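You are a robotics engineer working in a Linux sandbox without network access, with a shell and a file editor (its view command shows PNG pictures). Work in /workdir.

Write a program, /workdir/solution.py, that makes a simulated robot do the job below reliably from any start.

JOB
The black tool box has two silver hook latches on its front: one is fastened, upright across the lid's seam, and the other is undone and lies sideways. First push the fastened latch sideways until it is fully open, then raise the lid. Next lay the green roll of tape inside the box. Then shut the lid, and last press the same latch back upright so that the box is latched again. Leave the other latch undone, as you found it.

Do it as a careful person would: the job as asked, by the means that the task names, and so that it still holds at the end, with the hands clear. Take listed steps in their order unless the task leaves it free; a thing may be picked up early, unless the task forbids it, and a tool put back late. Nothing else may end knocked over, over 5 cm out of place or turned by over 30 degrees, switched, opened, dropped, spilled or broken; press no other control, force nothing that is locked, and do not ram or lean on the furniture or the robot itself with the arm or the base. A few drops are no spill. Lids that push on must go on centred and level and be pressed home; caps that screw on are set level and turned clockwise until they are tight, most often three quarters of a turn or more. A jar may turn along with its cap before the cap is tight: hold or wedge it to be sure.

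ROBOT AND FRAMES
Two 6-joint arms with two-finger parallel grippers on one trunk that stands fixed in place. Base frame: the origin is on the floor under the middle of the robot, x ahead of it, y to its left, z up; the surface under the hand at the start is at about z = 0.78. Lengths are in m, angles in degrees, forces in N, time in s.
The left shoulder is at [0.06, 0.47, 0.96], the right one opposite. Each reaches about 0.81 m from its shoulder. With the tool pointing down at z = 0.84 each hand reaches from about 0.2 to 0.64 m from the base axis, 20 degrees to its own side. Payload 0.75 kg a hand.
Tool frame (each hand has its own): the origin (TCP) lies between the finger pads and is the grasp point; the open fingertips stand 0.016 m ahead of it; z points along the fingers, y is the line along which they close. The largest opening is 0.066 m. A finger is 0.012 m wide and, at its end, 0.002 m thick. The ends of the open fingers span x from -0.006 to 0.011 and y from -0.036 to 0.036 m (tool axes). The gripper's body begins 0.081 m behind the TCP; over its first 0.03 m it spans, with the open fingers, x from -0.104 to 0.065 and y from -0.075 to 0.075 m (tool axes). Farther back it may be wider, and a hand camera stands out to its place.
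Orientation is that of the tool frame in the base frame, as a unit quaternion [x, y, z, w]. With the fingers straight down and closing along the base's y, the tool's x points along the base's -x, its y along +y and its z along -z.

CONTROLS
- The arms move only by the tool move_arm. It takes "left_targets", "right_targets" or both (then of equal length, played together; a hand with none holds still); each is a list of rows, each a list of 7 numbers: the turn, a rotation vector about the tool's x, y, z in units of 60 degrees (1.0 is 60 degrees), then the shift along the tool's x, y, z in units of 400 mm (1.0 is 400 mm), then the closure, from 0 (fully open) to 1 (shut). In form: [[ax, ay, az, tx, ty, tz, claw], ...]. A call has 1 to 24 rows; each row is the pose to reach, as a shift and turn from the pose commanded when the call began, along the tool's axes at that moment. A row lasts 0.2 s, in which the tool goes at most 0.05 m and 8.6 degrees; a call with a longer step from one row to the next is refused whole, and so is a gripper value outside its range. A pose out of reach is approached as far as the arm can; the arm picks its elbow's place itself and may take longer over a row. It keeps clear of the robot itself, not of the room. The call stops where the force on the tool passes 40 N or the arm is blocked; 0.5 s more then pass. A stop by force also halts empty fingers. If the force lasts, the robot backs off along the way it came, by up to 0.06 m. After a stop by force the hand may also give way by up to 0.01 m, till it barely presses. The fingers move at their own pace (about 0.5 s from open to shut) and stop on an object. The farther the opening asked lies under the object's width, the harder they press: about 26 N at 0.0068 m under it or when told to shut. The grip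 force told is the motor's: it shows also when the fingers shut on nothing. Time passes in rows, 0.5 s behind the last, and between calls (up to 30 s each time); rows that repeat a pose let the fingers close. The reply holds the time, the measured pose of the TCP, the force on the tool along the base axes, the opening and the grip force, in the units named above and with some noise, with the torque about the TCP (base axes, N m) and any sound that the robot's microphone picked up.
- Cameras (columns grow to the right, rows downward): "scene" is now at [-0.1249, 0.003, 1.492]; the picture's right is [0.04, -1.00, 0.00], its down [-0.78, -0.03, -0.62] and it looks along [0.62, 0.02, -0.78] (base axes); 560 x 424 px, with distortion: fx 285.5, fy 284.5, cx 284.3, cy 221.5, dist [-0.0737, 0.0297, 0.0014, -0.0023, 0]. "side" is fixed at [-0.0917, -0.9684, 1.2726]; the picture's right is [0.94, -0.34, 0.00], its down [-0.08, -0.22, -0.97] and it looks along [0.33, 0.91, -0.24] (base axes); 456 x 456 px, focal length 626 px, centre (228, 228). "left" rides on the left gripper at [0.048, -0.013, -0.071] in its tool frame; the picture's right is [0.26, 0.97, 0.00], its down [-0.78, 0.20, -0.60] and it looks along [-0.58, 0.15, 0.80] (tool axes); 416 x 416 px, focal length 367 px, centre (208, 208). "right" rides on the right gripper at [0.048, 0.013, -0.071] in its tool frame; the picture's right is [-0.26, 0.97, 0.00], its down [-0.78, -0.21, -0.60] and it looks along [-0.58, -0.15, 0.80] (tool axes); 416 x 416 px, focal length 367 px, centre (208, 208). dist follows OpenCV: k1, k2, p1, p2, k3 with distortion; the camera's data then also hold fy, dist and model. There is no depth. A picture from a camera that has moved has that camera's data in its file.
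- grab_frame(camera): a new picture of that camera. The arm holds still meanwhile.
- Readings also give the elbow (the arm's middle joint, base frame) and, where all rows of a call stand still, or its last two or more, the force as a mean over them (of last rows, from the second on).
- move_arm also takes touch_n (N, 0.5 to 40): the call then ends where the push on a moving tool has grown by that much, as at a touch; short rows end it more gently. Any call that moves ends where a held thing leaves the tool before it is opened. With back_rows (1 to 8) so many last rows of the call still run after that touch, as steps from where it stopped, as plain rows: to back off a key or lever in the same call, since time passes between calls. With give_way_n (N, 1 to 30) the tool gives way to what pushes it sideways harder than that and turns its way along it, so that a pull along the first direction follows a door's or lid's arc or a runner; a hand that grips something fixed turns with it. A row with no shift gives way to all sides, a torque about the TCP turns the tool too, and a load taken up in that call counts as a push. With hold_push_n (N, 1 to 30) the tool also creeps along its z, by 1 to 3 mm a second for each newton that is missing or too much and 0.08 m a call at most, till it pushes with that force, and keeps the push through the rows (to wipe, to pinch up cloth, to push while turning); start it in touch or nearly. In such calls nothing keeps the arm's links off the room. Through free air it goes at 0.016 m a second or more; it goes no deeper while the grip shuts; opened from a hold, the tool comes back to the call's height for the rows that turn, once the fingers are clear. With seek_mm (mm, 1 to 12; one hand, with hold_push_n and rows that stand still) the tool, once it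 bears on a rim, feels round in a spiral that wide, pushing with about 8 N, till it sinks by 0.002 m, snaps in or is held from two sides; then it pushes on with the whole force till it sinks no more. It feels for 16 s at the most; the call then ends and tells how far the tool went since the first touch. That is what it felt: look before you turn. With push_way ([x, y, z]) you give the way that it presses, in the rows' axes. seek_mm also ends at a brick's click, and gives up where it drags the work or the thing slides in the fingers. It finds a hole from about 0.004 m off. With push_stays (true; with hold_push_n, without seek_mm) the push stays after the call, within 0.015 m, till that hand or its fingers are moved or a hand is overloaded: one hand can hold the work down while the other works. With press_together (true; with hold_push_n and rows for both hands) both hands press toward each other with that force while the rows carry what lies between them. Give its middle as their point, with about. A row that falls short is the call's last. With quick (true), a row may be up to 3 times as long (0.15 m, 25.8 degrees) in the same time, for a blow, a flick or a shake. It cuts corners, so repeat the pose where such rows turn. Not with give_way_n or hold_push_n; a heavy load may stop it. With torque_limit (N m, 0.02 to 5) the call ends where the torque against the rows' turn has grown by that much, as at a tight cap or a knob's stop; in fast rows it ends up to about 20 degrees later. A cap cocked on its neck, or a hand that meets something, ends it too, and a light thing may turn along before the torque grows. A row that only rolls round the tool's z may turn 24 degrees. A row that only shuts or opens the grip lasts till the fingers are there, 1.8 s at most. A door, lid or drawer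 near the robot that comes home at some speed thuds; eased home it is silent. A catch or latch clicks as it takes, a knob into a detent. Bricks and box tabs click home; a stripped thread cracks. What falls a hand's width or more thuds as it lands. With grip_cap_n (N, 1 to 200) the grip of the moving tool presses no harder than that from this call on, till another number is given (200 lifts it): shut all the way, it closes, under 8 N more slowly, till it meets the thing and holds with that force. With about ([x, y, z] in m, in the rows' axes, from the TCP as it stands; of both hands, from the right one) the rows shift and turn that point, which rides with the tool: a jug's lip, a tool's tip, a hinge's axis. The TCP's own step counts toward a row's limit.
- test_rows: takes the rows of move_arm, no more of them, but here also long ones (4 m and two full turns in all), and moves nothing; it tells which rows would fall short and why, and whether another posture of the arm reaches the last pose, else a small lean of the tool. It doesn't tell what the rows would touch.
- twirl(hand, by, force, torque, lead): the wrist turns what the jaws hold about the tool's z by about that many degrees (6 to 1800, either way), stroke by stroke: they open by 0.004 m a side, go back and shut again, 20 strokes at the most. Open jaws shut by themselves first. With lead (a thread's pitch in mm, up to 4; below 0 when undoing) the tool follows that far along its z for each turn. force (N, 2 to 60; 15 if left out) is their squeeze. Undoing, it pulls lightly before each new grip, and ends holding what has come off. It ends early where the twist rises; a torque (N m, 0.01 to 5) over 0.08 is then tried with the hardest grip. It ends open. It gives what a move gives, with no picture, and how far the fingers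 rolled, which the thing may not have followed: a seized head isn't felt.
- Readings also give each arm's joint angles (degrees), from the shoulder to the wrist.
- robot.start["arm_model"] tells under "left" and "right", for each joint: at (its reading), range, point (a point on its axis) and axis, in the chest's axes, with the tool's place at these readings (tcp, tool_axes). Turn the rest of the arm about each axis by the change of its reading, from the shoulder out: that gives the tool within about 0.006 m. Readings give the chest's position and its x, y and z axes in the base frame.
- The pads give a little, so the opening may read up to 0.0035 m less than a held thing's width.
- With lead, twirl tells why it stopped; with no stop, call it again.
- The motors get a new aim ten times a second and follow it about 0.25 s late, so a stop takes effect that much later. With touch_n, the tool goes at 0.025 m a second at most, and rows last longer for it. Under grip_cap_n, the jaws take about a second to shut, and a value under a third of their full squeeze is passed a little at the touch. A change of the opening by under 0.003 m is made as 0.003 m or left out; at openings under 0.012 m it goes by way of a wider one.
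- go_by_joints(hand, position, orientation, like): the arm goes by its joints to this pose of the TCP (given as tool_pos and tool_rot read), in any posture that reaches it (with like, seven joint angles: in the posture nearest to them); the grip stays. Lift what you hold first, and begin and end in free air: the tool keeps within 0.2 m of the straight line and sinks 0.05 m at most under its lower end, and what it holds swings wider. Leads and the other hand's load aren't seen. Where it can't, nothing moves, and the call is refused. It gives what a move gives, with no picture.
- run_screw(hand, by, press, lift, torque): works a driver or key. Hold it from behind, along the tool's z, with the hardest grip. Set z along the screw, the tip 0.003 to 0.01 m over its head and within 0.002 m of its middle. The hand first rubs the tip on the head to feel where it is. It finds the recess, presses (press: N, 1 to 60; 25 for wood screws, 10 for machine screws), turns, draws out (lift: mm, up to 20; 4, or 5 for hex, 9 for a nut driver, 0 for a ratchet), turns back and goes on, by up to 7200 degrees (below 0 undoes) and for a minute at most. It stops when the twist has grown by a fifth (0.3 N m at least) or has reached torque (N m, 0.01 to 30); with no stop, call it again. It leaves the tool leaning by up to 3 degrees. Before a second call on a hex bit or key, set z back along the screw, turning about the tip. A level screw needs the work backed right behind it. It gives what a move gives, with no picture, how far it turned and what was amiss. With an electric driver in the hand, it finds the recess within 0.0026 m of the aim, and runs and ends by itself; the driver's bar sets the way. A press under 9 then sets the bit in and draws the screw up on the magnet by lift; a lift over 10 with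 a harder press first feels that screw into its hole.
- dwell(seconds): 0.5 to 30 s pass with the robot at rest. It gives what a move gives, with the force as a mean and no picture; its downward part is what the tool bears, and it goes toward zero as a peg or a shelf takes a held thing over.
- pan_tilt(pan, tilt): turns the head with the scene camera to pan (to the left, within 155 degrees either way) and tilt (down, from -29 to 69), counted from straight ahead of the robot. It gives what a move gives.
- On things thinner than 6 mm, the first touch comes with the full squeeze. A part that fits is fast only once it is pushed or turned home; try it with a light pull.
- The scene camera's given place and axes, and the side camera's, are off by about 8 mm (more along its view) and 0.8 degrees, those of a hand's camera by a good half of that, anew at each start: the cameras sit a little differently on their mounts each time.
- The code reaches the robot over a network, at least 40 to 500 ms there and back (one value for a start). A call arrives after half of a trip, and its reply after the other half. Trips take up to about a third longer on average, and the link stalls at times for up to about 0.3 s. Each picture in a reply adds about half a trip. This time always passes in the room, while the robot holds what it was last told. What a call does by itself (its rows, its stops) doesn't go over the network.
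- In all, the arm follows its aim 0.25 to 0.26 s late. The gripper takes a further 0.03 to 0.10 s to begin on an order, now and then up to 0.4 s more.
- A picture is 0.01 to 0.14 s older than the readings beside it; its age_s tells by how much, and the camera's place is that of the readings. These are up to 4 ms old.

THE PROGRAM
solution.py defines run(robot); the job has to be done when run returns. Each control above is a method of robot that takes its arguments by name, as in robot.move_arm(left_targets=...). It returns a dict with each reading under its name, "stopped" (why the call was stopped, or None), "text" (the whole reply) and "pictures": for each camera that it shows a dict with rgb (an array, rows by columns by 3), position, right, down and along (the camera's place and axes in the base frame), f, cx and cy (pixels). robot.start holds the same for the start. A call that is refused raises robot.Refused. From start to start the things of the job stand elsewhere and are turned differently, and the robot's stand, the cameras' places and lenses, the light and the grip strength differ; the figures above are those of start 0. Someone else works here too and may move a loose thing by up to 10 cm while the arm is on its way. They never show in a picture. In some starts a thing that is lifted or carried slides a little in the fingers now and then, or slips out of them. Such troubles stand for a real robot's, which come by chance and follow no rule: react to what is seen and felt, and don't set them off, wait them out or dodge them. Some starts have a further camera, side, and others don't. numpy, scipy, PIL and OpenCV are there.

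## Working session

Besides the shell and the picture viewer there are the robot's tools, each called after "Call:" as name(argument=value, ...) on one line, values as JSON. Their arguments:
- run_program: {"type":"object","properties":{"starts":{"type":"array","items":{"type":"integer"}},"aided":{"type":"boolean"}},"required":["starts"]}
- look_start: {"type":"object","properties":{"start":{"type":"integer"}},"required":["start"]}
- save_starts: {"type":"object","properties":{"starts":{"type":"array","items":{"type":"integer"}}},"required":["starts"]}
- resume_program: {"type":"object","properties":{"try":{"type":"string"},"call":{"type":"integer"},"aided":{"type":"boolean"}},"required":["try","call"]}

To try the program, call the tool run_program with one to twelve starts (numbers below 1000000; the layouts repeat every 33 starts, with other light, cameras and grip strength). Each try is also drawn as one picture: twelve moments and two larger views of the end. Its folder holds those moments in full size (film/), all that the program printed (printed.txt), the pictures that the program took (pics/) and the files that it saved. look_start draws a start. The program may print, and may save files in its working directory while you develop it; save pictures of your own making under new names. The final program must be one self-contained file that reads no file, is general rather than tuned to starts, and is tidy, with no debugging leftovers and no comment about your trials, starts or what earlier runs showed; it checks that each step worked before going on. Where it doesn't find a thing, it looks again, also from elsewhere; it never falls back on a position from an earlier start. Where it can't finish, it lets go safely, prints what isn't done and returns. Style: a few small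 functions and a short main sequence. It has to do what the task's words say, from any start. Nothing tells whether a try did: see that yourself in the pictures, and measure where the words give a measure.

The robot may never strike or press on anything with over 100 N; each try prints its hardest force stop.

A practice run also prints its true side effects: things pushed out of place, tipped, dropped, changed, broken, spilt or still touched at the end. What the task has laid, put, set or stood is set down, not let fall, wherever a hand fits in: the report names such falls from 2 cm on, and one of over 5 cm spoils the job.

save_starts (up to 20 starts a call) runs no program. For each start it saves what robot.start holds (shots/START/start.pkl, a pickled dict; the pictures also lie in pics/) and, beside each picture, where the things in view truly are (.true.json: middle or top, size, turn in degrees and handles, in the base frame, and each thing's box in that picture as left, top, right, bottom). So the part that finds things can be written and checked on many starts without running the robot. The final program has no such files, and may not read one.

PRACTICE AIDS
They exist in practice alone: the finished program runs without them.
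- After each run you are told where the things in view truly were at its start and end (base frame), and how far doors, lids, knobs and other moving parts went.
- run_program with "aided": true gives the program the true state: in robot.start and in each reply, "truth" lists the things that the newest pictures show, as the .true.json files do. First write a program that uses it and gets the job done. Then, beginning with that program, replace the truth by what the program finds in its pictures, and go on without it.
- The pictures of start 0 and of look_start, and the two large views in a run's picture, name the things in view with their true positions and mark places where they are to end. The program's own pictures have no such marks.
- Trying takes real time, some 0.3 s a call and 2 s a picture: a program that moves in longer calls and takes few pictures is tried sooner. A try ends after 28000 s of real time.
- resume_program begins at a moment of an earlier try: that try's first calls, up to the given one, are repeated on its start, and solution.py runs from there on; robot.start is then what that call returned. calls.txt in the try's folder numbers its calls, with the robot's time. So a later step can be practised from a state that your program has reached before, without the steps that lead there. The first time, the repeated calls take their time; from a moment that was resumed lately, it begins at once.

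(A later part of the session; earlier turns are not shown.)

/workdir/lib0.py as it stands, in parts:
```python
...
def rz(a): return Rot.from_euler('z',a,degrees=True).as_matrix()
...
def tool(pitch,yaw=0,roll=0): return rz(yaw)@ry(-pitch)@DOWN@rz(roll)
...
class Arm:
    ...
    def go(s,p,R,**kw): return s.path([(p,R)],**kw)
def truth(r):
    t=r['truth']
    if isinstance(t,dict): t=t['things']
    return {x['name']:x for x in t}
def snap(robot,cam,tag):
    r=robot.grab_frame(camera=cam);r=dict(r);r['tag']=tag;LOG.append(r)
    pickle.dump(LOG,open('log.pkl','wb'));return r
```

View /workdir/v/a.png

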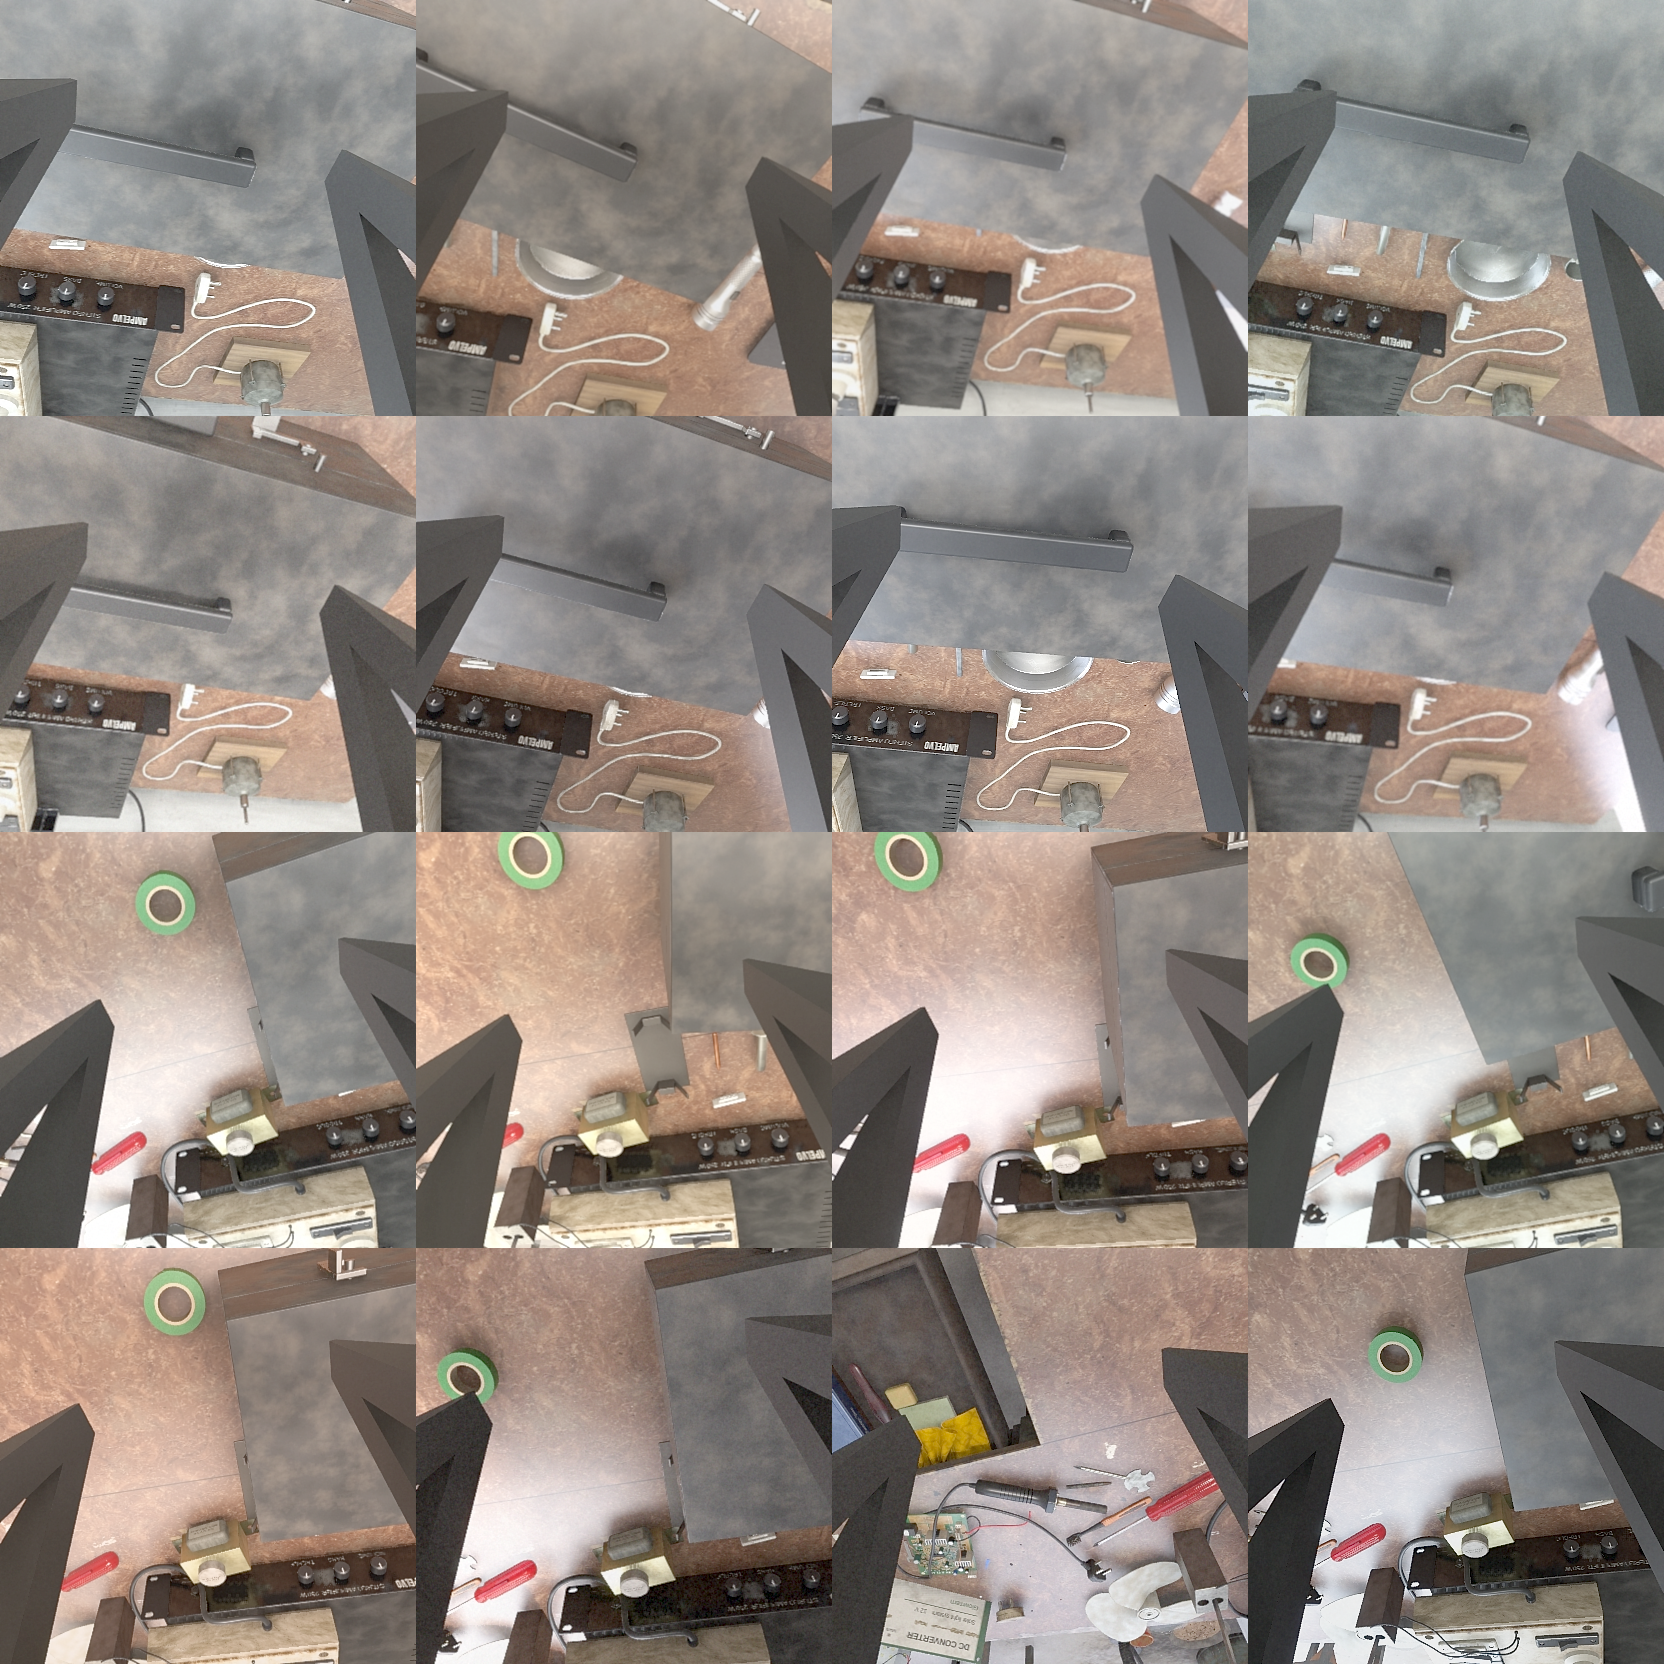

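```bash
cd /workdir; cat > e2.py <<'E'
def run(robot):
    T=truth(robot.start);h=T['right tool box hook'];piv=np.array(h['pivot']);yaw=T['tool box']['yaw']+90;B=rz(yaw)
    L=Arm(robot,'left');R=Arm(robot,'right')
    R.go([0.25,-0.33,1.08],tool(0),say=False)
    L.go([0.25,0.36,1.12],tool(0),say=False)
    robot.pan_tilt(pan=5,tilt=52)
    snap(robot,'scene','scene')
    R.go([0.26,-0.22,0.98],tool(-15),say=False);snap(robot,'right','cal')
    L.go([0.28,0.5,1.05],tool(-15),say=False);snap(robot,'left','cal')
    L.go([0.15,0.2,1.1],tool(20),say=False)
    for pitch,y,d in [(20,0,[-0.17,0.03,0.12]),(30,0,[-0.13,0,0.07]),(45,0,[-0.12,0,0.04]),(45,0,[-0.06,0,0.035]),(55,0,[-0.06,0.1,0.04]),(25,-20,[-0.12,0.25,0.08]),(0,0,[-0.14,-0.02,0.14])]:
        L.go(piv+B@d,tool(pitch,yaw+y));r=snap(robot,'left',(pitch,d))
    L.go([0.2,0.3,1.1],tool(0),say=False)
    for pitch,y,d in [(20,20,[-0.17,-0.08,0.12]),(30,20,[-0.1,-0.06,0.06])]:
        R.go(piv+B@d,tool(pitch,yaw+y));r=snap(robot,'right',(pitch,d))
E
cat lib0.py e2.py > solution.py
```

```text
(no output)
```

Call:
run_program(starts=[0,3,5,7,8,10,13,19,22,25,32,18], aided=true)

```text
start 0: the program ran to its end; ended at 31 s after 28 calls; force stops 0; side effects: none; picture: runs/004_start0/film.png
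truly, at the start (base frame, m): right tool box hook middle [0.279, 0.032, 0.905], turned to 0.0 degrees (shut 0.0, open 90.0); tool box lid middle [0.388, 0.15, 0.947], turned to -0.0 degrees (shut 0.0, open 105.0); insulating tape middle [0.409, -0.116, 0.789], turned -10.0 degrees; left tool box hook middle [0.279, 0.238, 0.875], turned to 90.0 degrees (shut 0.0, open 90.0); tool box middle [0.39, 0.15, 0.841], turned -90.0 degrees; spare heating element middle [0.578, 0.109, 0.793], turned 60.0 degrees; steel parts dish middle [0.57, 0.28, 0.801], turned -90.0 degrees; stick of solder middle [0.59, 0.17, 0.782], turned -84.0 degrees; soldering iron rest middle [0.569, -0.03, 0.8], turned -90.0 degrees
truly, at the end (base frame, m): right tool box hook middle [0.279, 0.032, 0.905], turned to 0.0 degrees (shut 0.0, open 90.0); tool box lid middle [0.388, 0.15, 0.947], turned to -0.0 degrees (shut 0.0, open 105.0); insulating tape middle [0.409, -0.116, 0.789], turned -10.0 degrees; left tool box hook middle [0.279, 0.238, 0.875], turned to 90.0 degrees (shut 0.0, open 90.0); tool box middle [0.39, 0.15, 0.841], turned -90.0 degrees; soldering iron rest middle [0.569, -0.03, 0.8], turned -90.0 degrees; spare heating element middle [0.578, 0.109, 0.793], turned 60.0 degrees; new pointed soldering bit middle [0.586, 0.05, 0.783], turned -90.0 degrees
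truly, parts that move: right tool box hook turns from 0 (shut) to 90 (open) degrees: 0 at the start, 0 to 0 on the way, 0 at the end; tool box lid turns from 0 (shut) to 105 (open) degrees: -0 at the start, -0 to -0 on the way, -0 at the end; left tool box hook turns from 0 (shut) to 90 (open) degrees: 90 at the start, 90 to 90 on the way, 90 at the end; kitchen scale tare button slides from 0 (shut) to 2 (open) mm: -0 at the start, -0 to -0 on the way, -0 at the end
left t 14.2 cmd [0.112 0.068 1.001] err mm [ 1.2  4.9 -1.2] deg [ 0.6 -0.3  0.1] F [ 0.1 13.3 -1.9] w 0.0659 0.1 stop None [] [('right tool box', 0.0), ('tool box lid', -0.0), ('left tool box ', 90.0)]
left t 15.5 cmd [0.152 0.038 0.951] err mm [-2.3  2.4 -0.9] deg [ 0.6 -0.3 -0.1] F [-0.3 14.6 -0.6] w 0.0659 0.1 stop None [] [('right tool box', 0.0), ('tool box lid', -0.0), ('left tool box ', 90.0)]
left t 16.8 cmd [0.162 0.038 0.921] err mm [ 1.  -2.5  4.9] deg [-0.8  0.1  0.2] F [ 1.6 -1.3  5.3] w 0.0659 0.0 stop None [] [('right tool box', 0.0), ('tool box lid', -0.0), ('left tool box ', 90.0)]
left t 18.0 cmd [0.222 0.038 0.916] err mm [ 0.6 -1.7  5. ] deg [-0.4 -0.2  0.3] F [-0.6 -4.5  5. ] w 0.0659 0.1 stop None [] [('right tool box', 0.0), ('tool box lid', -0.0), ('left tool box ', 90.0)]
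left t 19.5 cmd [0.222 0.138 0.921] err mm [ 1.9 -1.9 -6.7] deg [0.9 0.2 0.1] F [  1.4 -12.5  -7. ] w 0.0659 0.1 stop None [] [('right tool box', 0.0), ('tool box lid', -0.0), ('left tool box ', 90.0)]
left t 21.5 cmd [0.162 0.288 0.961] err mm [-1.8  0.   0.2] deg [-0.3 -0.4 -0.2] F [  0.9 -12.3   0.7] w 0.0659 0.0 stop None [] [('right tool box', 0.0), ('tool box lid', -0.0), ('left tool box ', 90.0)]
left t 24.2 cmd [0.142 0.018 1.021] err mm [-1.3  3.5  0.2] deg [-0.2 -0.8 -0.3] F [-4.1 17.1 -7. ] w 0.0659 0.0 stop None [] [('right tool box', 0.0), ('tool box lid', -0.0), ('left tool box ', 90.0)]
right t 29.0 cmd [ 0.112 -0.042  1.001] err mm [-1.  -3.9  1.3] deg [ 0.5 -0.2 -0.2] F [  1.3 -15.3  -3.9] w 0.0659 0.0 stop None [] [('right tool box', 0.0), ('tool box lid', -0.0), ('left tool box ', 90.0)]
right t 30.5 cmd [ 0.182 -0.022  0.941] err mm [-2.4 -0.5  6.4] deg [ 0.7 -0.1  0.1] F [-1.   2.2  5.8] w 0.0659 0.1 stop None [] [('right tool box', 0.0), ('tool box lid', -0.0), ('left tool box ', 90.0)]

start 3: the program ran to its end; ended at 32 s after 28 calls; force stops 0; side effects: none; picture: runs/004_start3/film.png
truly, at the start (base frame, m): right tool box hook middle [0.206, 0.065, 0.905], turned to 0.0 degrees (shut 0.0, open 90.0); tool box lid middle [0.332, 0.165, 0.947], turned to -0.0 degrees (shut 0.0, open 105.0); insulating tape middle [0.283, -0.157, 0.789], turned 148.0 degrees; left tool box hook middle [0.238, 0.269, 0.874], turned to 90.0 degrees (shut 0.0, open 90.0); tool box middle [0.334, 0.165, 0.841], turned -99.0 degrees; tin of nuts middle [0.535, 0.35, 0.8], turned -90.0 degrees; steel parts dish middle [0.57, 0.23, 0.801], turned -90.0 degrees; soldering iron rest middle [0.569, -0.08, 0.8], turned -90.0 degrees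; spare heating element middle [0.578, 0.059, 0.793], turned 60.0 degrees; new pointed soldering bit middle [0.586, 0.0, 0.783], turned -90.0 degrees
truly, at the end (base frame, m): right tool box hook middle [0.206, 0.065, 0.905], turned to 0.0 degrees (shut 0.0, open 90.0); tool box lid middle [0.332, 0.165, 0.947], turned to -0.0 degrees (shut 0.0, open 105.0); insulating tape middle [0.283, -0.157, 0.789], turned 148.0 degrees; left tool box hook middle [0.238, 0.269, 0.874], turned to 90.0 degrees (shut 0.0, open 90.0); tool box middle [0.334, 0.165, 0.841], turned -99.0 degrees
truly, parts that move: right tool box hook turns from 0 (shut) to 90 (open) degrees: 0 at the start, 0 to 0 on the way, 0 at the end; tool box lid turns from 0 (shut) to 105 (open) degrees: -0 at the start, -0 to -0 on the way, -0 at the end; left tool box hook turns from 0 (shut) to 90 (open) degrees: 90 at the start, 90 to 90 on the way, 90 at the end; kitchen scale tare button slides from 0 (shut) to 2 (open) mm: -0 at the start, -0 to -0 on the way, -0 at the end
left t 14.3 cmd [0.0468 0.1272 1.001 ] err mm [1.8 1.7 2.5] deg [ 0.1 -0.7  0.2] F [1.8 5.5 0.7] w 0.0661 0.1 stop None [] [('right tool box', 0.0), ('tool box lid', -0.0), ('left tool box ', 90.0)]
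left t 15.6 cmd [0.0816 0.0913 0.951 ] err mm [-0.7 -1.3  3.9] deg [-0.7 -0.2 -0.1] F [-1.3 -2.3  6.9] w 0.0661 0.0 stop None [] [('right tool box', 0.0), ('tool box lid', -0.0), ('left tool box ', 90.0)]
left t 16.9 cmd [0.0915 0.0898 0.921 ] err mm [ 1.  -3.1  4.3] deg [-0.8  0.1  0.2] F [ 0.8 -2.7  4.1] w 0.0661 0.0 stop None [] [('right tool box', 0.0), ('tool box lid', -0.0), ('left tool box ', 90.0)]
left t 18.3 cmd [0.1507 0.0804 0.916 ] err mm [ 0.6 -1.   4. ] deg [-0.6 -0.6  0.3] F [-1.4 -4.   4.9] w 0.0661 0.0 stop None [] [('right tool box', 0.0), ('tool box lid', -0.0), ('left tool box ', 90.0)]
left t 20.0 cmd [0.1664 0.1792 0.921 ] err mm [ 1.5 -2.8 -4.8] deg [ 0.7 -0.2  0.1] F [ -0.2 -12.6  -5.8] w 0.0661 0.1 stop None [] [('right tool box', 0.0), ('tool box lid', -0.0), ('left tool box ', 90.0)]
left t 21.9 cmd [0.1306 0.3367 0.961 ] err mm [ 2.9 -3.6  0.6] deg [-0.6 -0.9  0.1] F [-1.3 -9.8  4.4] w 0.0661 0.1 stop None [] [('right tool box', 0.0), ('tool box lid', -0.0), ('left tool box ', 90.0)]
left t 24.7 cmd [0.0686 0.0731 1.021 ] err mm [ 0.9  2.6 -0.8] deg [-0.1 -0.9 -0.4] F [-0.7 15.  -7. ] w 0.0661 0.2 stop None [] [('right tool box', 0.0), ('tool box lid', -0.0), ('left tool box ', 90.0)]
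right t 30.6 cmd [0.0296 0.0186 1.001 ] err mm [ 2.3 -2.1  2.1] deg [ 0.4 -0.6 -0.1] F [  4.2 -12.2  -2.2] w 0.0661 0.1 stop None [] [('right tool box', 0.0), ('tool box lid', -0.0), ('left tool box ', 90.0)]
right t 32.1 cmd [0.1018 0.0274 0.941 ] err mm [-1.5  0.2  9.2] deg [ 0.5 -0.1  0.4] F [-0.9  0.5  5.4] w 0.0661 0.2 stop None [] [('right tool box', 0.0), ('tool box lid', -0.0), ('left tool box ', 90.0)]

start 5: the program ran to its end; ended at 40 s after 28 calls; force stops 0; side effects: none; picture: runs/004_start5/film.png
truly, at the start (base frame, m): right tool box hook middle [0.212, -0.01, 0.905], turned to 0.0 degrees (shut 0.0, open 90.0); tool box lid middle [0.312, 0.116, 0.947], turned to -0.0 degrees (shut 0.0, open 105.0); insulating tape middle [0.363, -0.242, 0.789], turned 112.0 degrees; left tool box hook middle [0.197, 0.195, 0.875], turned to 90.0 degrees (shut 0.0, open 90.0); tool box middle [0.314, 0.116, 0.841], turned -86.0 degrees; soldering iron rest middle [0.569, -0.03, 0.8], turned -90.0 degrees
truly, at the end (base frame, m): right tool box hook middle [0.212, -0.01, 0.905], turned to 0.0 degrees (shut 0.0, open 90.0); tool box lid middle [0.312, 0.116, 0.947], turned to -0.0 degrees (shut 0.0, open 105.0); insulating tape middle [0.363, -0.242, 0.789], turned 112.0 degrees; left tool box hook middle [0.197, 0.195, 0.875], turned to 90.0 degrees (shut 0.0, open 90.0); tool box middle [0.314, 0.116, 0.841], turned -86.0 degrees
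truly, parts that move: right tool box hook turns from 0 (shut) to 90 (open) degrees: 0 at the start, 0 to 0 on the way, 0 at the end; tool box lid turns from 0 (shut) to 105 (open) degrees: -0 at the start, -0 to -0 on the way, -0 at the end; left tool box hook turns from 0 (shut) to 90 (open) degrees: 90 at the start, 90 to 90 on the way, 90 at the end; kitchen scale tare button slides from 0 (shut) to 2 (open) mm: -0 at the start, -0 to -0 on the way, -0 at the end
left t 17.1 cmd [0.0423 0.0151 1.001 ] err mm [1.8 2.8 2.2] deg [-0.1 -0.5 -0.3] F [ 4.7 16.8 -4.9] w 0.0659 0.1 stop None [] [('right tool box', 0.0), ('tool box lid', -0.0), ('left tool box ', 90.0)]
left t 18.9 cmd [ 0.0843 -0.0121  0.951 ] err mm [-4.   2.5  2.2] deg [ 0.4 -0.1 -0.1] F [ 1.3 13.1  0. ] w 0.0659 0.0 stop None [] [('right tool box', 0.0), ('tool box lid', -0.0), ('left tool box ', 90.0)]
left t 20.8 cmd [ 0.0943 -0.0114  0.921 ] err mm [-0.2 -2.   5.5] deg [-0.9  0.3 -0. ] F [ 0.6 -2.   4.2] w 0.0659 0.1 stop None [] [('right tool box', 0.0), ('tool box lid', -0.0), ('left tool box ', 90.0)]
left t 22.6 cmd [ 0.1541 -0.0072  0.916 ] err mm [ -2.7  -0.2 -10. ] deg [ 1.3 -0.3  0.3] F [ -2.4 -17.5  -2.8] w 0.0659 0.1 stop None [] [('right tool box', 0.0), ('tool box lid', -0.0), ('left tool box ', 90.0)]
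left t 24.7 cmd [0.1472 0.0926 0.921 ] err mm [ 0.4 -1.6 -8.4] deg [ 1.1 -0.5  0.2] F [ -1.8 -14.8  -5.7] w 0.0659 0.0 stop None [] [('right tool box', 0.0), ('tool box lid', -0.0), ('left tool box ', 90.0)]
left t 27.1 cmd [0.0769 0.238  0.961 ] err mm [ 3.2 -5.6 -0.8] deg [-0.3 -1.   0.7] F [ -1.  -11.5  -0.2] w 0.0659 0.0 stop None [] [('right tool box', 0.0), ('tool box lid', -0.0), ('left tool box ', 90.0)]
left t 30.4 cmd [ 0.0757 -0.0327  1.021 ] err mm [-0.4  0.9  0.8] deg [-0.1 -0.6 -0.3] F [-1.6 24.3 -9.2] w 0.0659 0.0 stop None [] [('right tool box', 0.0), ('tool box lid', -0.0), ('left tool box ', 90.0)]
right t 36.9 cmd [ 0.05   -0.0947  1.001 ] err mm [ 1.7 -1.3  1.4] deg [ 0.1 -0.3 -0.2] F [  3.3 -13.1  -5.9] w 0.0659 0.0 stop None [] [('right tool box', 0.0), ('tool box lid', -0.0), ('left tool box ', 90.0)]
right t 39.0 cmd [ 0.1184 -0.0698  0.941 ] err mm [-0.1  0.7  8.6] deg [ 0.7 -0.2  0.2] F [-2.5  2.7  6.4] w 0.0659 0.0 stop None [] [('right tool box', 0.0), ('tool box lid', -0.0), ('left tool box ', 90.0)]

start 7: the program ran to its end; ended at 32 s after 28 calls; force stops 0; side effects: none; picture: runs/004_start7/film.png
truly, at the start (base frame, m): right tool box hook middle [0.279, 0.032, 0.905], turned to 0.0 degrees (shut 0.0, open 90.0); tool box lid middle [0.388, 0.15, 0.947], turned to -0.0 degrees (shut 0.0, open 105.0); insulating tape middle [0.364, -0.265, 0.789], turned 95.0 degrees; left tool box hook middle [0.279, 0.238, 0.875], turned to 90.0 degrees (shut 0.0, open 90.0); tool box middle [0.39, 0.15, 0.841], turned -90.0 degrees; steel parts dish middle [0.57, 0.28, 0.801], turned -90.0 degrees; soldering iron rest middle [0.569, -0.03, 0.8], turned -90.0 degrees
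truly, at the end (base frame, m): right tool box hook middle [0.279, 0.032, 0.905], turned to 0.0 degrees (shut 0.0, open 90.0); tool box lid middle [0.388, 0.15, 0.947], turned to -0.0 degrees (shut 0.0, open 105.0); insulating tape middle [0.364, -0.265, 0.789], turned 95.0 degrees; left tool box hook middle [0.279, 0.238, 0.875], turned to 90.0 degrees (shut 0.0, open 90.0); tool box middle [0.39, 0.15, 0.841], turned -90.0 degrees; soldering iron rest middle [0.569, -0.03, 0.8], turned -90.0 degrees
truly, parts that move: right tool box hook turns from 0 (shut) to 90 (open) degrees: 0 at the start, 0 to 0 on the way, 0 at the end; tool box lid turns from 0 (shut) to 105 (open) degrees: -0 at the start, -0 to -0 on the way, -0 at the end; left tool box hook turns from 0 (shut) to 90 (open) degrees: 90 at the start, 90 to 90 on the way, 90 at the end; kitchen scale tare button slides from 0 (shut) to 2 (open) mm: -0 at the start, -0 to -0 on the way, -0 at the end
left t 14.7 cmd [0.112 0.068 1.001] err mm [ 2.4  4.4 -1. ] deg [ 0.3 -0.7  0.1] F [ 0.3 13.9 -2.4] w 0.0659 0.0 stop None [] [('right tool box', 0.0), ('tool box lid', -0.0), ('left tool box ', 90.0)]
left t 16.1 cmd [0.152 0.038 0.951] err mm [-0.9  2.9  0.8] deg [ 0.5 -0.5  0. ] F [-1.  14.3 -0.3] w 0.0659 0.1 stop None [] [('right tool box', 0.0), ('tool box lid', -0.0), ('left tool box ', 90.0)]
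left t 17.6 cmd [0.162 0.038 0.921] err mm [ 2.1 -1.7  5.1] deg [-0.7 -0.   0.2] F [ 1.5 -3.1  4.5] w 0.0659 0.1 stop None [] [('right tool box', 0.0), ('tool box lid', -0.0), ('left tool box ', 90.0)]
left t 19.0 cmd [0.222 0.038 0.916] err mm [-0.9  0.4  5.1] deg [-0.4 -0.5  0.4] F [ 0.  -0.6  4.3] w 0.0659 0.1 stop None [] [('right tool box', 0.0), ('tool box lid', -0.0), ('left tool box ', 90.0)]
left t 20.6 cmd [0.222 0.138 0.921] err mm [ 2.  -3.1 -4.7] deg [ 0.8 -0.1  0.2] F [  1.3 -13.4  -6.3] w 0.0659 0.1 stop None [] [('right tool box', 0.0), ('tool box lid', -0.0), ('left tool box ', 90.0)]
left t 22.6 cmd [0.162 0.288 0.961] err mm [ 2.2 -4.6  0.6] deg [-0.5 -1.1 -0.1] F [  1.  -10.    1.8] w 0.0659 0.1 stop None [] [('right tool box', 0.0), ('tool box lid', -0.0), ('left tool box ', 90.0)]
left t 25.4 cmd [0.142 0.018 1.021] err mm [-1.6  3.7 -0.8] deg [ 0.  -1.1 -0.3] F [-3.5 18.5 -6.8] w 0.0659 0.1 stop None [] [('right tool box', 0.0), ('tool box lid', -0.0), ('left tool box ', 90.0)]
right t 30.4 cmd [ 0.112 -0.042  1.001] err mm [ 0.  -4.   2.9] deg [ 0.3 -0.1  0. ] F [  1.1 -15.   -5.8] w 0.0659 0.2 stop None [] [('right tool box', 0.0), ('tool box lid', -0.0), ('left tool box ', 90.0)]
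right t 32.0 cmd [ 0.182 -0.022  0.941] err mm [-2.3  1.2  8.2] deg [ 0.6 -0.3  0.3] F [-0.6  2.8  6.8] w 0.0659 0.0 stop None [] [('right tool box', 0.0), ('tool box lid', -0.0), ('left tool box ', 90.0)]

start 8: the program ran to its end; ended at 33 s after 28 calls; force stops 0; side effects: none; picture: runs/004_start8/film.png
truly, at the start (base frame, m): right tool box hook middle [0.242, 0.08, 0.905], turned to 0.0 degrees (shut 0.0, open 90.0); tool box lid middle [0.34, 0.208, 0.947], turned to -0.0 degrees (shut 0.0, open 105.0); insulating tape middle [0.279, -0.27, 0.789], turned 165.0 degrees; left tool box hook middle [0.224, 0.285, 0.875], turned to 90.0 degrees (shut 0.0, open 90.0); tool box middle [0.342, 0.208, 0.841], turned -85.0 degrees; steel parts dish middle [0.57, 0.28, 0.801], turned -90.0 degrees; spare heating element middle [0.578, 0.109, 0.793], turned 60.0 degrees; tin of nuts middle [0.535, 0.4, 0.8], turned -90.0 degrees
truly, at the end (base frame, m): right tool box hook middle [0.242, 0.08, 0.905], turned to 0.0 degrees (shut 0.0, open 90.0); tool box lid middle [0.34, 0.208, 0.947], turned to -0.0 degrees (shut 0.0, open 105.0); insulating tape middle [0.279, -0.27, 0.789], turned 165.0 degrees; left tool box hook middle [0.224, 0.285, 0.875], turned to 90.0 degrees (shut 0.0, open 90.0); tool box middle [0.342, 0.208, 0.841], turned -85.0 degrees
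truly, parts that move: right tool box hook turns from 0 (shut) to 90 (open) degrees: 0 at the start, 0 to 0 on the way, 0 at the end; tool box lid turns from 0 (shut) to 105 (open) degrees: -0 at the start, -0 to -0 on the way, -0 at the end; left tool box hook turns from 0 (shut) to 90 (open) degrees: 90 at the start, 90 to 90 on the way, 90 at the end; kitchen scale tare button slides from 0 (shut) to 2 (open) mm: -0 at the start, -0 to -0 on the way, -0 at the end
left t 14.3 cmd [0.073  0.1021 1.001 ] err mm [-0.   4.4  0.3] deg [ 0.3 -0.7  0.1] F [ 3.1 14.5 -3.7] w 0.066 0.0 stop None [] [('right tool box', 0.0), ('tool box lid', -0.0), ('left tool box ', 90.0)]
left t 15.8 cmd [0.1155 0.0757 0.951 ] err mm [-2.7  1.   3.6] deg [-0.2 -0.2 -0.2] F [-0.9 -0.6  5. ] w 0.066 0.0 stop None [] [('right tool box', 0.0), ('tool box lid', -0.0), ('left tool box ', 90.0)]
left t 17.3 cmd [0.1255 0.0765 0.921 ] err mm [-0.2 -0.7  3.9] deg [-0.9  0.3  0.1] F [-0.1 -2.6  4.6] w 0.066 0.2 stop None [] [('right tool box', 0.0), ('tool box lid', -0.0), ('left tool box ', 90.0)]
left t 18.8 cmd [0.1852 0.0818 0.916 ] err mm [-0.9  0.1 -3.4] deg [ 0.7 -0.3  0.2] F [ -1.  -12.5  -0.4] w 0.066 0.1 stop None [] [('right tool box', 0.0), ('tool box lid', -0.0), ('left tool box ', 90.0)]
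left t 20.5 cmd [0.1765 0.1814 0.921 ] err mm [ 1.7  0.2 -3.9] deg [ 0.9 -0.2  0.2] F [ -0.3 -14.4  -6.8] w 0.066 0.1 stop None [] [('right tool box', 0.0), ('tool box lid', -0.0), ('left tool box ', 90.0)]
left t 22.6 cmd [0.1037 0.3256 0.961 ] err mm [ 1.8 -3.1  0.8] deg [-0.1 -1.   0.1] F [ -0.5 -10.6   2.9] w 0.066 0.0 stop None [] [('right tool box', 0.0), ('tool box lid', -0.0), ('left tool box ', 90.0)]
left t 25.5 cmd [0.1073 0.0549 1.021 ] err mm [-0.6  3.7 -0.5] deg [ 0.2 -0.9 -0.3] F [-1.9 16.  -6.4] w 0.066 0.0 stop None [] [('right tool box', 0.0), ('tool box lid', -0.0), ('left tool box ', 90.0)]
right t 31.1 cmd [ 0.0826 -0.0075  1.001 ] err mm [ 1.6 -4.7 -7.1] deg [-1.2 -0.2 -0.3] F [  2.3 -17.1  -4.8] w 0.066 0.0 stop None [] [('right tool box', 0.0), ('tool box lid', -0.0), ('left tool box ', 90.0)]
right t 32.9 cmd [0.1506 0.0185 0.941 ] err mm [ 0.1 -0.5  0.4] deg [-0.3  0.  -0.1] F [-0.3  4.1  5.7] w 0.066 0.1 stop None [] [('right tool box', 0.0), ('tool box lid', -0.0), ('left tool box ', 90.0)]

start 10: the program ran to its end; ended at 42 s after 28 calls; force stops 0; side effects: none; picture: runs/004_start10/film.png
truly, at the start (base frame, m): right tool box hook middle [0.329, 0.031, 0.905], turned to 0.0 degrees (shut 0.0, open 90.0); tool box lid middle [0.438, 0.15, 0.947], turned to -0.0 degrees (shut 0.0, open 105.0); insulating tape middle [0.469, -0.216, 0.789], turned -126.0 degrees; left tool box hook middle [0.329, 0.237, 0.875], turned to 90.0 degrees (shut 0.0, open 90.0); tool box middle [0.44, 0.15, 0.841], turned -90.0 degrees
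truly, at the end (base frame, m): right tool box hook middle [0.329, 0.031, 0.905], turned to 0.0 degrees (shut 0.0, open 90.0); tool box lid middle [0.438, 0.15, 0.947], turned to -0.0 degrees (shut 0.0, open 105.0); insulating tape middle [0.469, -0.216, 0.789], turned -126.0 degrees; left tool box hook middle [0.329, 0.237, 0.875], turned to 90.0 degrees (shut 0.0, open 90.0); tool box middle [0.44, 0.15, 0.841], turned -90.0 degrees; soldering iron rest middle [0.619, -0.03, 0.8], turned -90.0 degrees; spare heating element middle [0.628, 0.109, 0.793], turned 60.0 degrees; new pointed soldering bit middle [0.636, 0.05, 0.783], turned -90.0 degrees
truly, parts that move: right tool box hook turns from 0 (shut) to 90 (open) degrees: 0 at the start, 0 to 0 on the way, 0 at the end; tool box lid turns from 0 (shut) to 105 (open) degrees: -0 at the start, -0 to -0 on the way, -0 at the end; left tool box hook turns from 0 (shut) to 90 (open) degrees: 90 at the start, 90 to 90 on the way, 90 at the end; kitchen scale tare button slides from 0 (shut) to 2 (open) mm: -0 at the start, -0 to -0 on the way, -0 at the end
left t 17.8 cmd [0.162 0.068 1.001] err mm [0.1 1.3 0.5] deg [ 0.5 -0.3 -0.3] F [-1.9 14.6 -2.5] w 0.066 0.2 stop None [] [('right tool box', 0.0), ('tool box lid', -0.0), ('left tool box ', 90.0)]
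left t 19.9 cmd [0.202 0.038 0.951] err mm [-0.9  1.3  3. ] deg [ 0.2 -0.1  0.2] F [-1.3  9.5  1.7] w 0.066 0.0 stop None [] [('right tool box', 0.0), ('tool box lid', -0.0), ('left tool box ', 90.0)]
left t 22.1 cmd [0.212 0.038 0.921] err mm [ 2.3 -0.8  5.3] deg [-0.6 -0.   0.6] F [ 0.1 -2.9  5. ] w 0.066 0.0 stop None [] [('right tool box', 0.0), ('tool box lid', -0.0), ('left tool box ', 90.0)]
left t 24.4 cmd [0.272 0.038 0.916] err mm [0.2 3.1 0.6] deg [-0.1 -0.2  0.3] F [-3.2 14.8  1.6] w 0.066 0.0 stop None [] [('right tool box', 0.0), ('tool box lid', -0.0), ('left tool box ', 90.0)]
left t 26.8 cmd [0.272 0.138 0.921] err mm [ 1.4 -1.6 -6.6] deg [ 1.1 -0.   0.6] F [  1.2 -13.8  -5.3] w 0.066 0.1 stop None [] [('right tool box', 0.0), ('tool box lid', -0.0), ('left tool box ', 90.0)]
left t 29.6 cmd [0.212 0.288 0.961] err mm [-1.1 -4.7 -0.4] deg [ 0.1 -0.7 -0. ] F [  4.  -11.1   0.7] w 0.066 0.0 stop None [] [('right tool box', 0.0), ('tool box lid', -0.0), ('left tool box ', 90.0)]
left t 33.2 cmd [0.192 0.018 1.021] err mm [1.2 2.7 1.7] deg [-0.  -0.9 -0.1] F [-4.8 18.4 -7. ] w 0.066 0.0 stop None [] [('right tool box', 0.0), ('tool box lid', -0.0), ('left tool box ', 90.0)]
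right t 39.1 cmd [ 0.162 -0.042  1.001] err mm [ 1.7 -5.6  1.5] deg [-0.2  0.1 -0.3] F [ -1.2 -13.5  -2.8] w 0.066 0.0 stop None [] [('right tool box', 0.0), ('tool box lid', -0.0), ('left tool box ', 90.0)]
right t 41.5 cmd [ 0.232 -0.022  0.941] err mm [-2.5 -0.2  6.1] deg [ 0.7 -0.1  0.1] F [-0.3  2.7  5.7] w 0.066 0.1 stop None [] [('right tool box', 0.0), ('tool box lid', -0.0), ('left tool box ', 90.0)]

start 13: the program ran to its end; ended at 39 s after 28 calls; force stops 0; side effects: none; picture: runs/004_start13/film.png
truly, at the start (base frame, m): right tool box hook middle [0.263, 0.117, 0.905], turned to 0.0 degrees (shut 0.0, open 90.0); tool box lid middle [0.385, 0.221, 0.947], turned to -0.0 degrees (shut 0.0, open 105.0); insulating tape middle [0.459, -0.141, 0.789], turned -94.0 degrees; left tool box hook middle [0.288, 0.321, 0.874], turned to 90.0 degrees (shut 0.0, open 90.0); tool box middle [0.387, 0.221, 0.841], turned -97.0 degrees; steel parts dish middle [0.62, 0.33, 0.801], turned -90.0 degrees; tin of nuts middle [0.585, 0.45, 0.8], turned -90.0 degrees; stick of solder middle [0.64, 0.22, 0.782], turned -84.0 degrees
truly, at the end (base frame, m): right tool box hook middle [0.263, 0.117, 0.905], turned to 0.0 degrees (shut 0.0, open 90.0); tool box lid middle [0.385, 0.221, 0.947], turned to -0.0 degrees (shut 0.0, open 105.0); insulating tape middle [0.459, -0.141, 0.789], turned -94.0 degrees; left tool box hook middle [0.288, 0.321, 0.874], turned to 90.0 degrees (shut 0.0, open 90.0); tool box middle [0.387, 0.221, 0.841], turned -97.0 degrees
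truly, parts that move: right tool box hook turns from 0 (shut) to 90 (open) degrees: 0 at the start, 0 to 0 on the way, 0 at the end; tool box lid turns from 0 (shut) to 105 (open) degrees: -0 at the start, -0 to -0 on the way, -0 at the end; left tool box hook turns from 0 (shut) to 90 (open) degrees: 90 at the start, 90 to 90 on the way, 90 at the end
left t 16.2 cmd [0.1009 0.1735 1.001 ] err mm [0.9 0.3 4.4] deg [-0.1 -0.7  0.3] F [-0.7 -0.6  6.5] w 0.0661 0.1 stop None [] [('right tool box', 0.0), ('tool box lid', -0.0), ('left tool box ', 90.0)]
left t 18.1 cmd [0.137  0.1388 0.951 ] err mm [-1.1 -0.3  4.2] deg [-0.3 -0.3  0.3] F [-1.1 -2.   6.4] w 0.0661 0.1 stop None [] [('right tool box', 0.0), ('tool box lid', -0.0), ('left tool box ', 90.0)]
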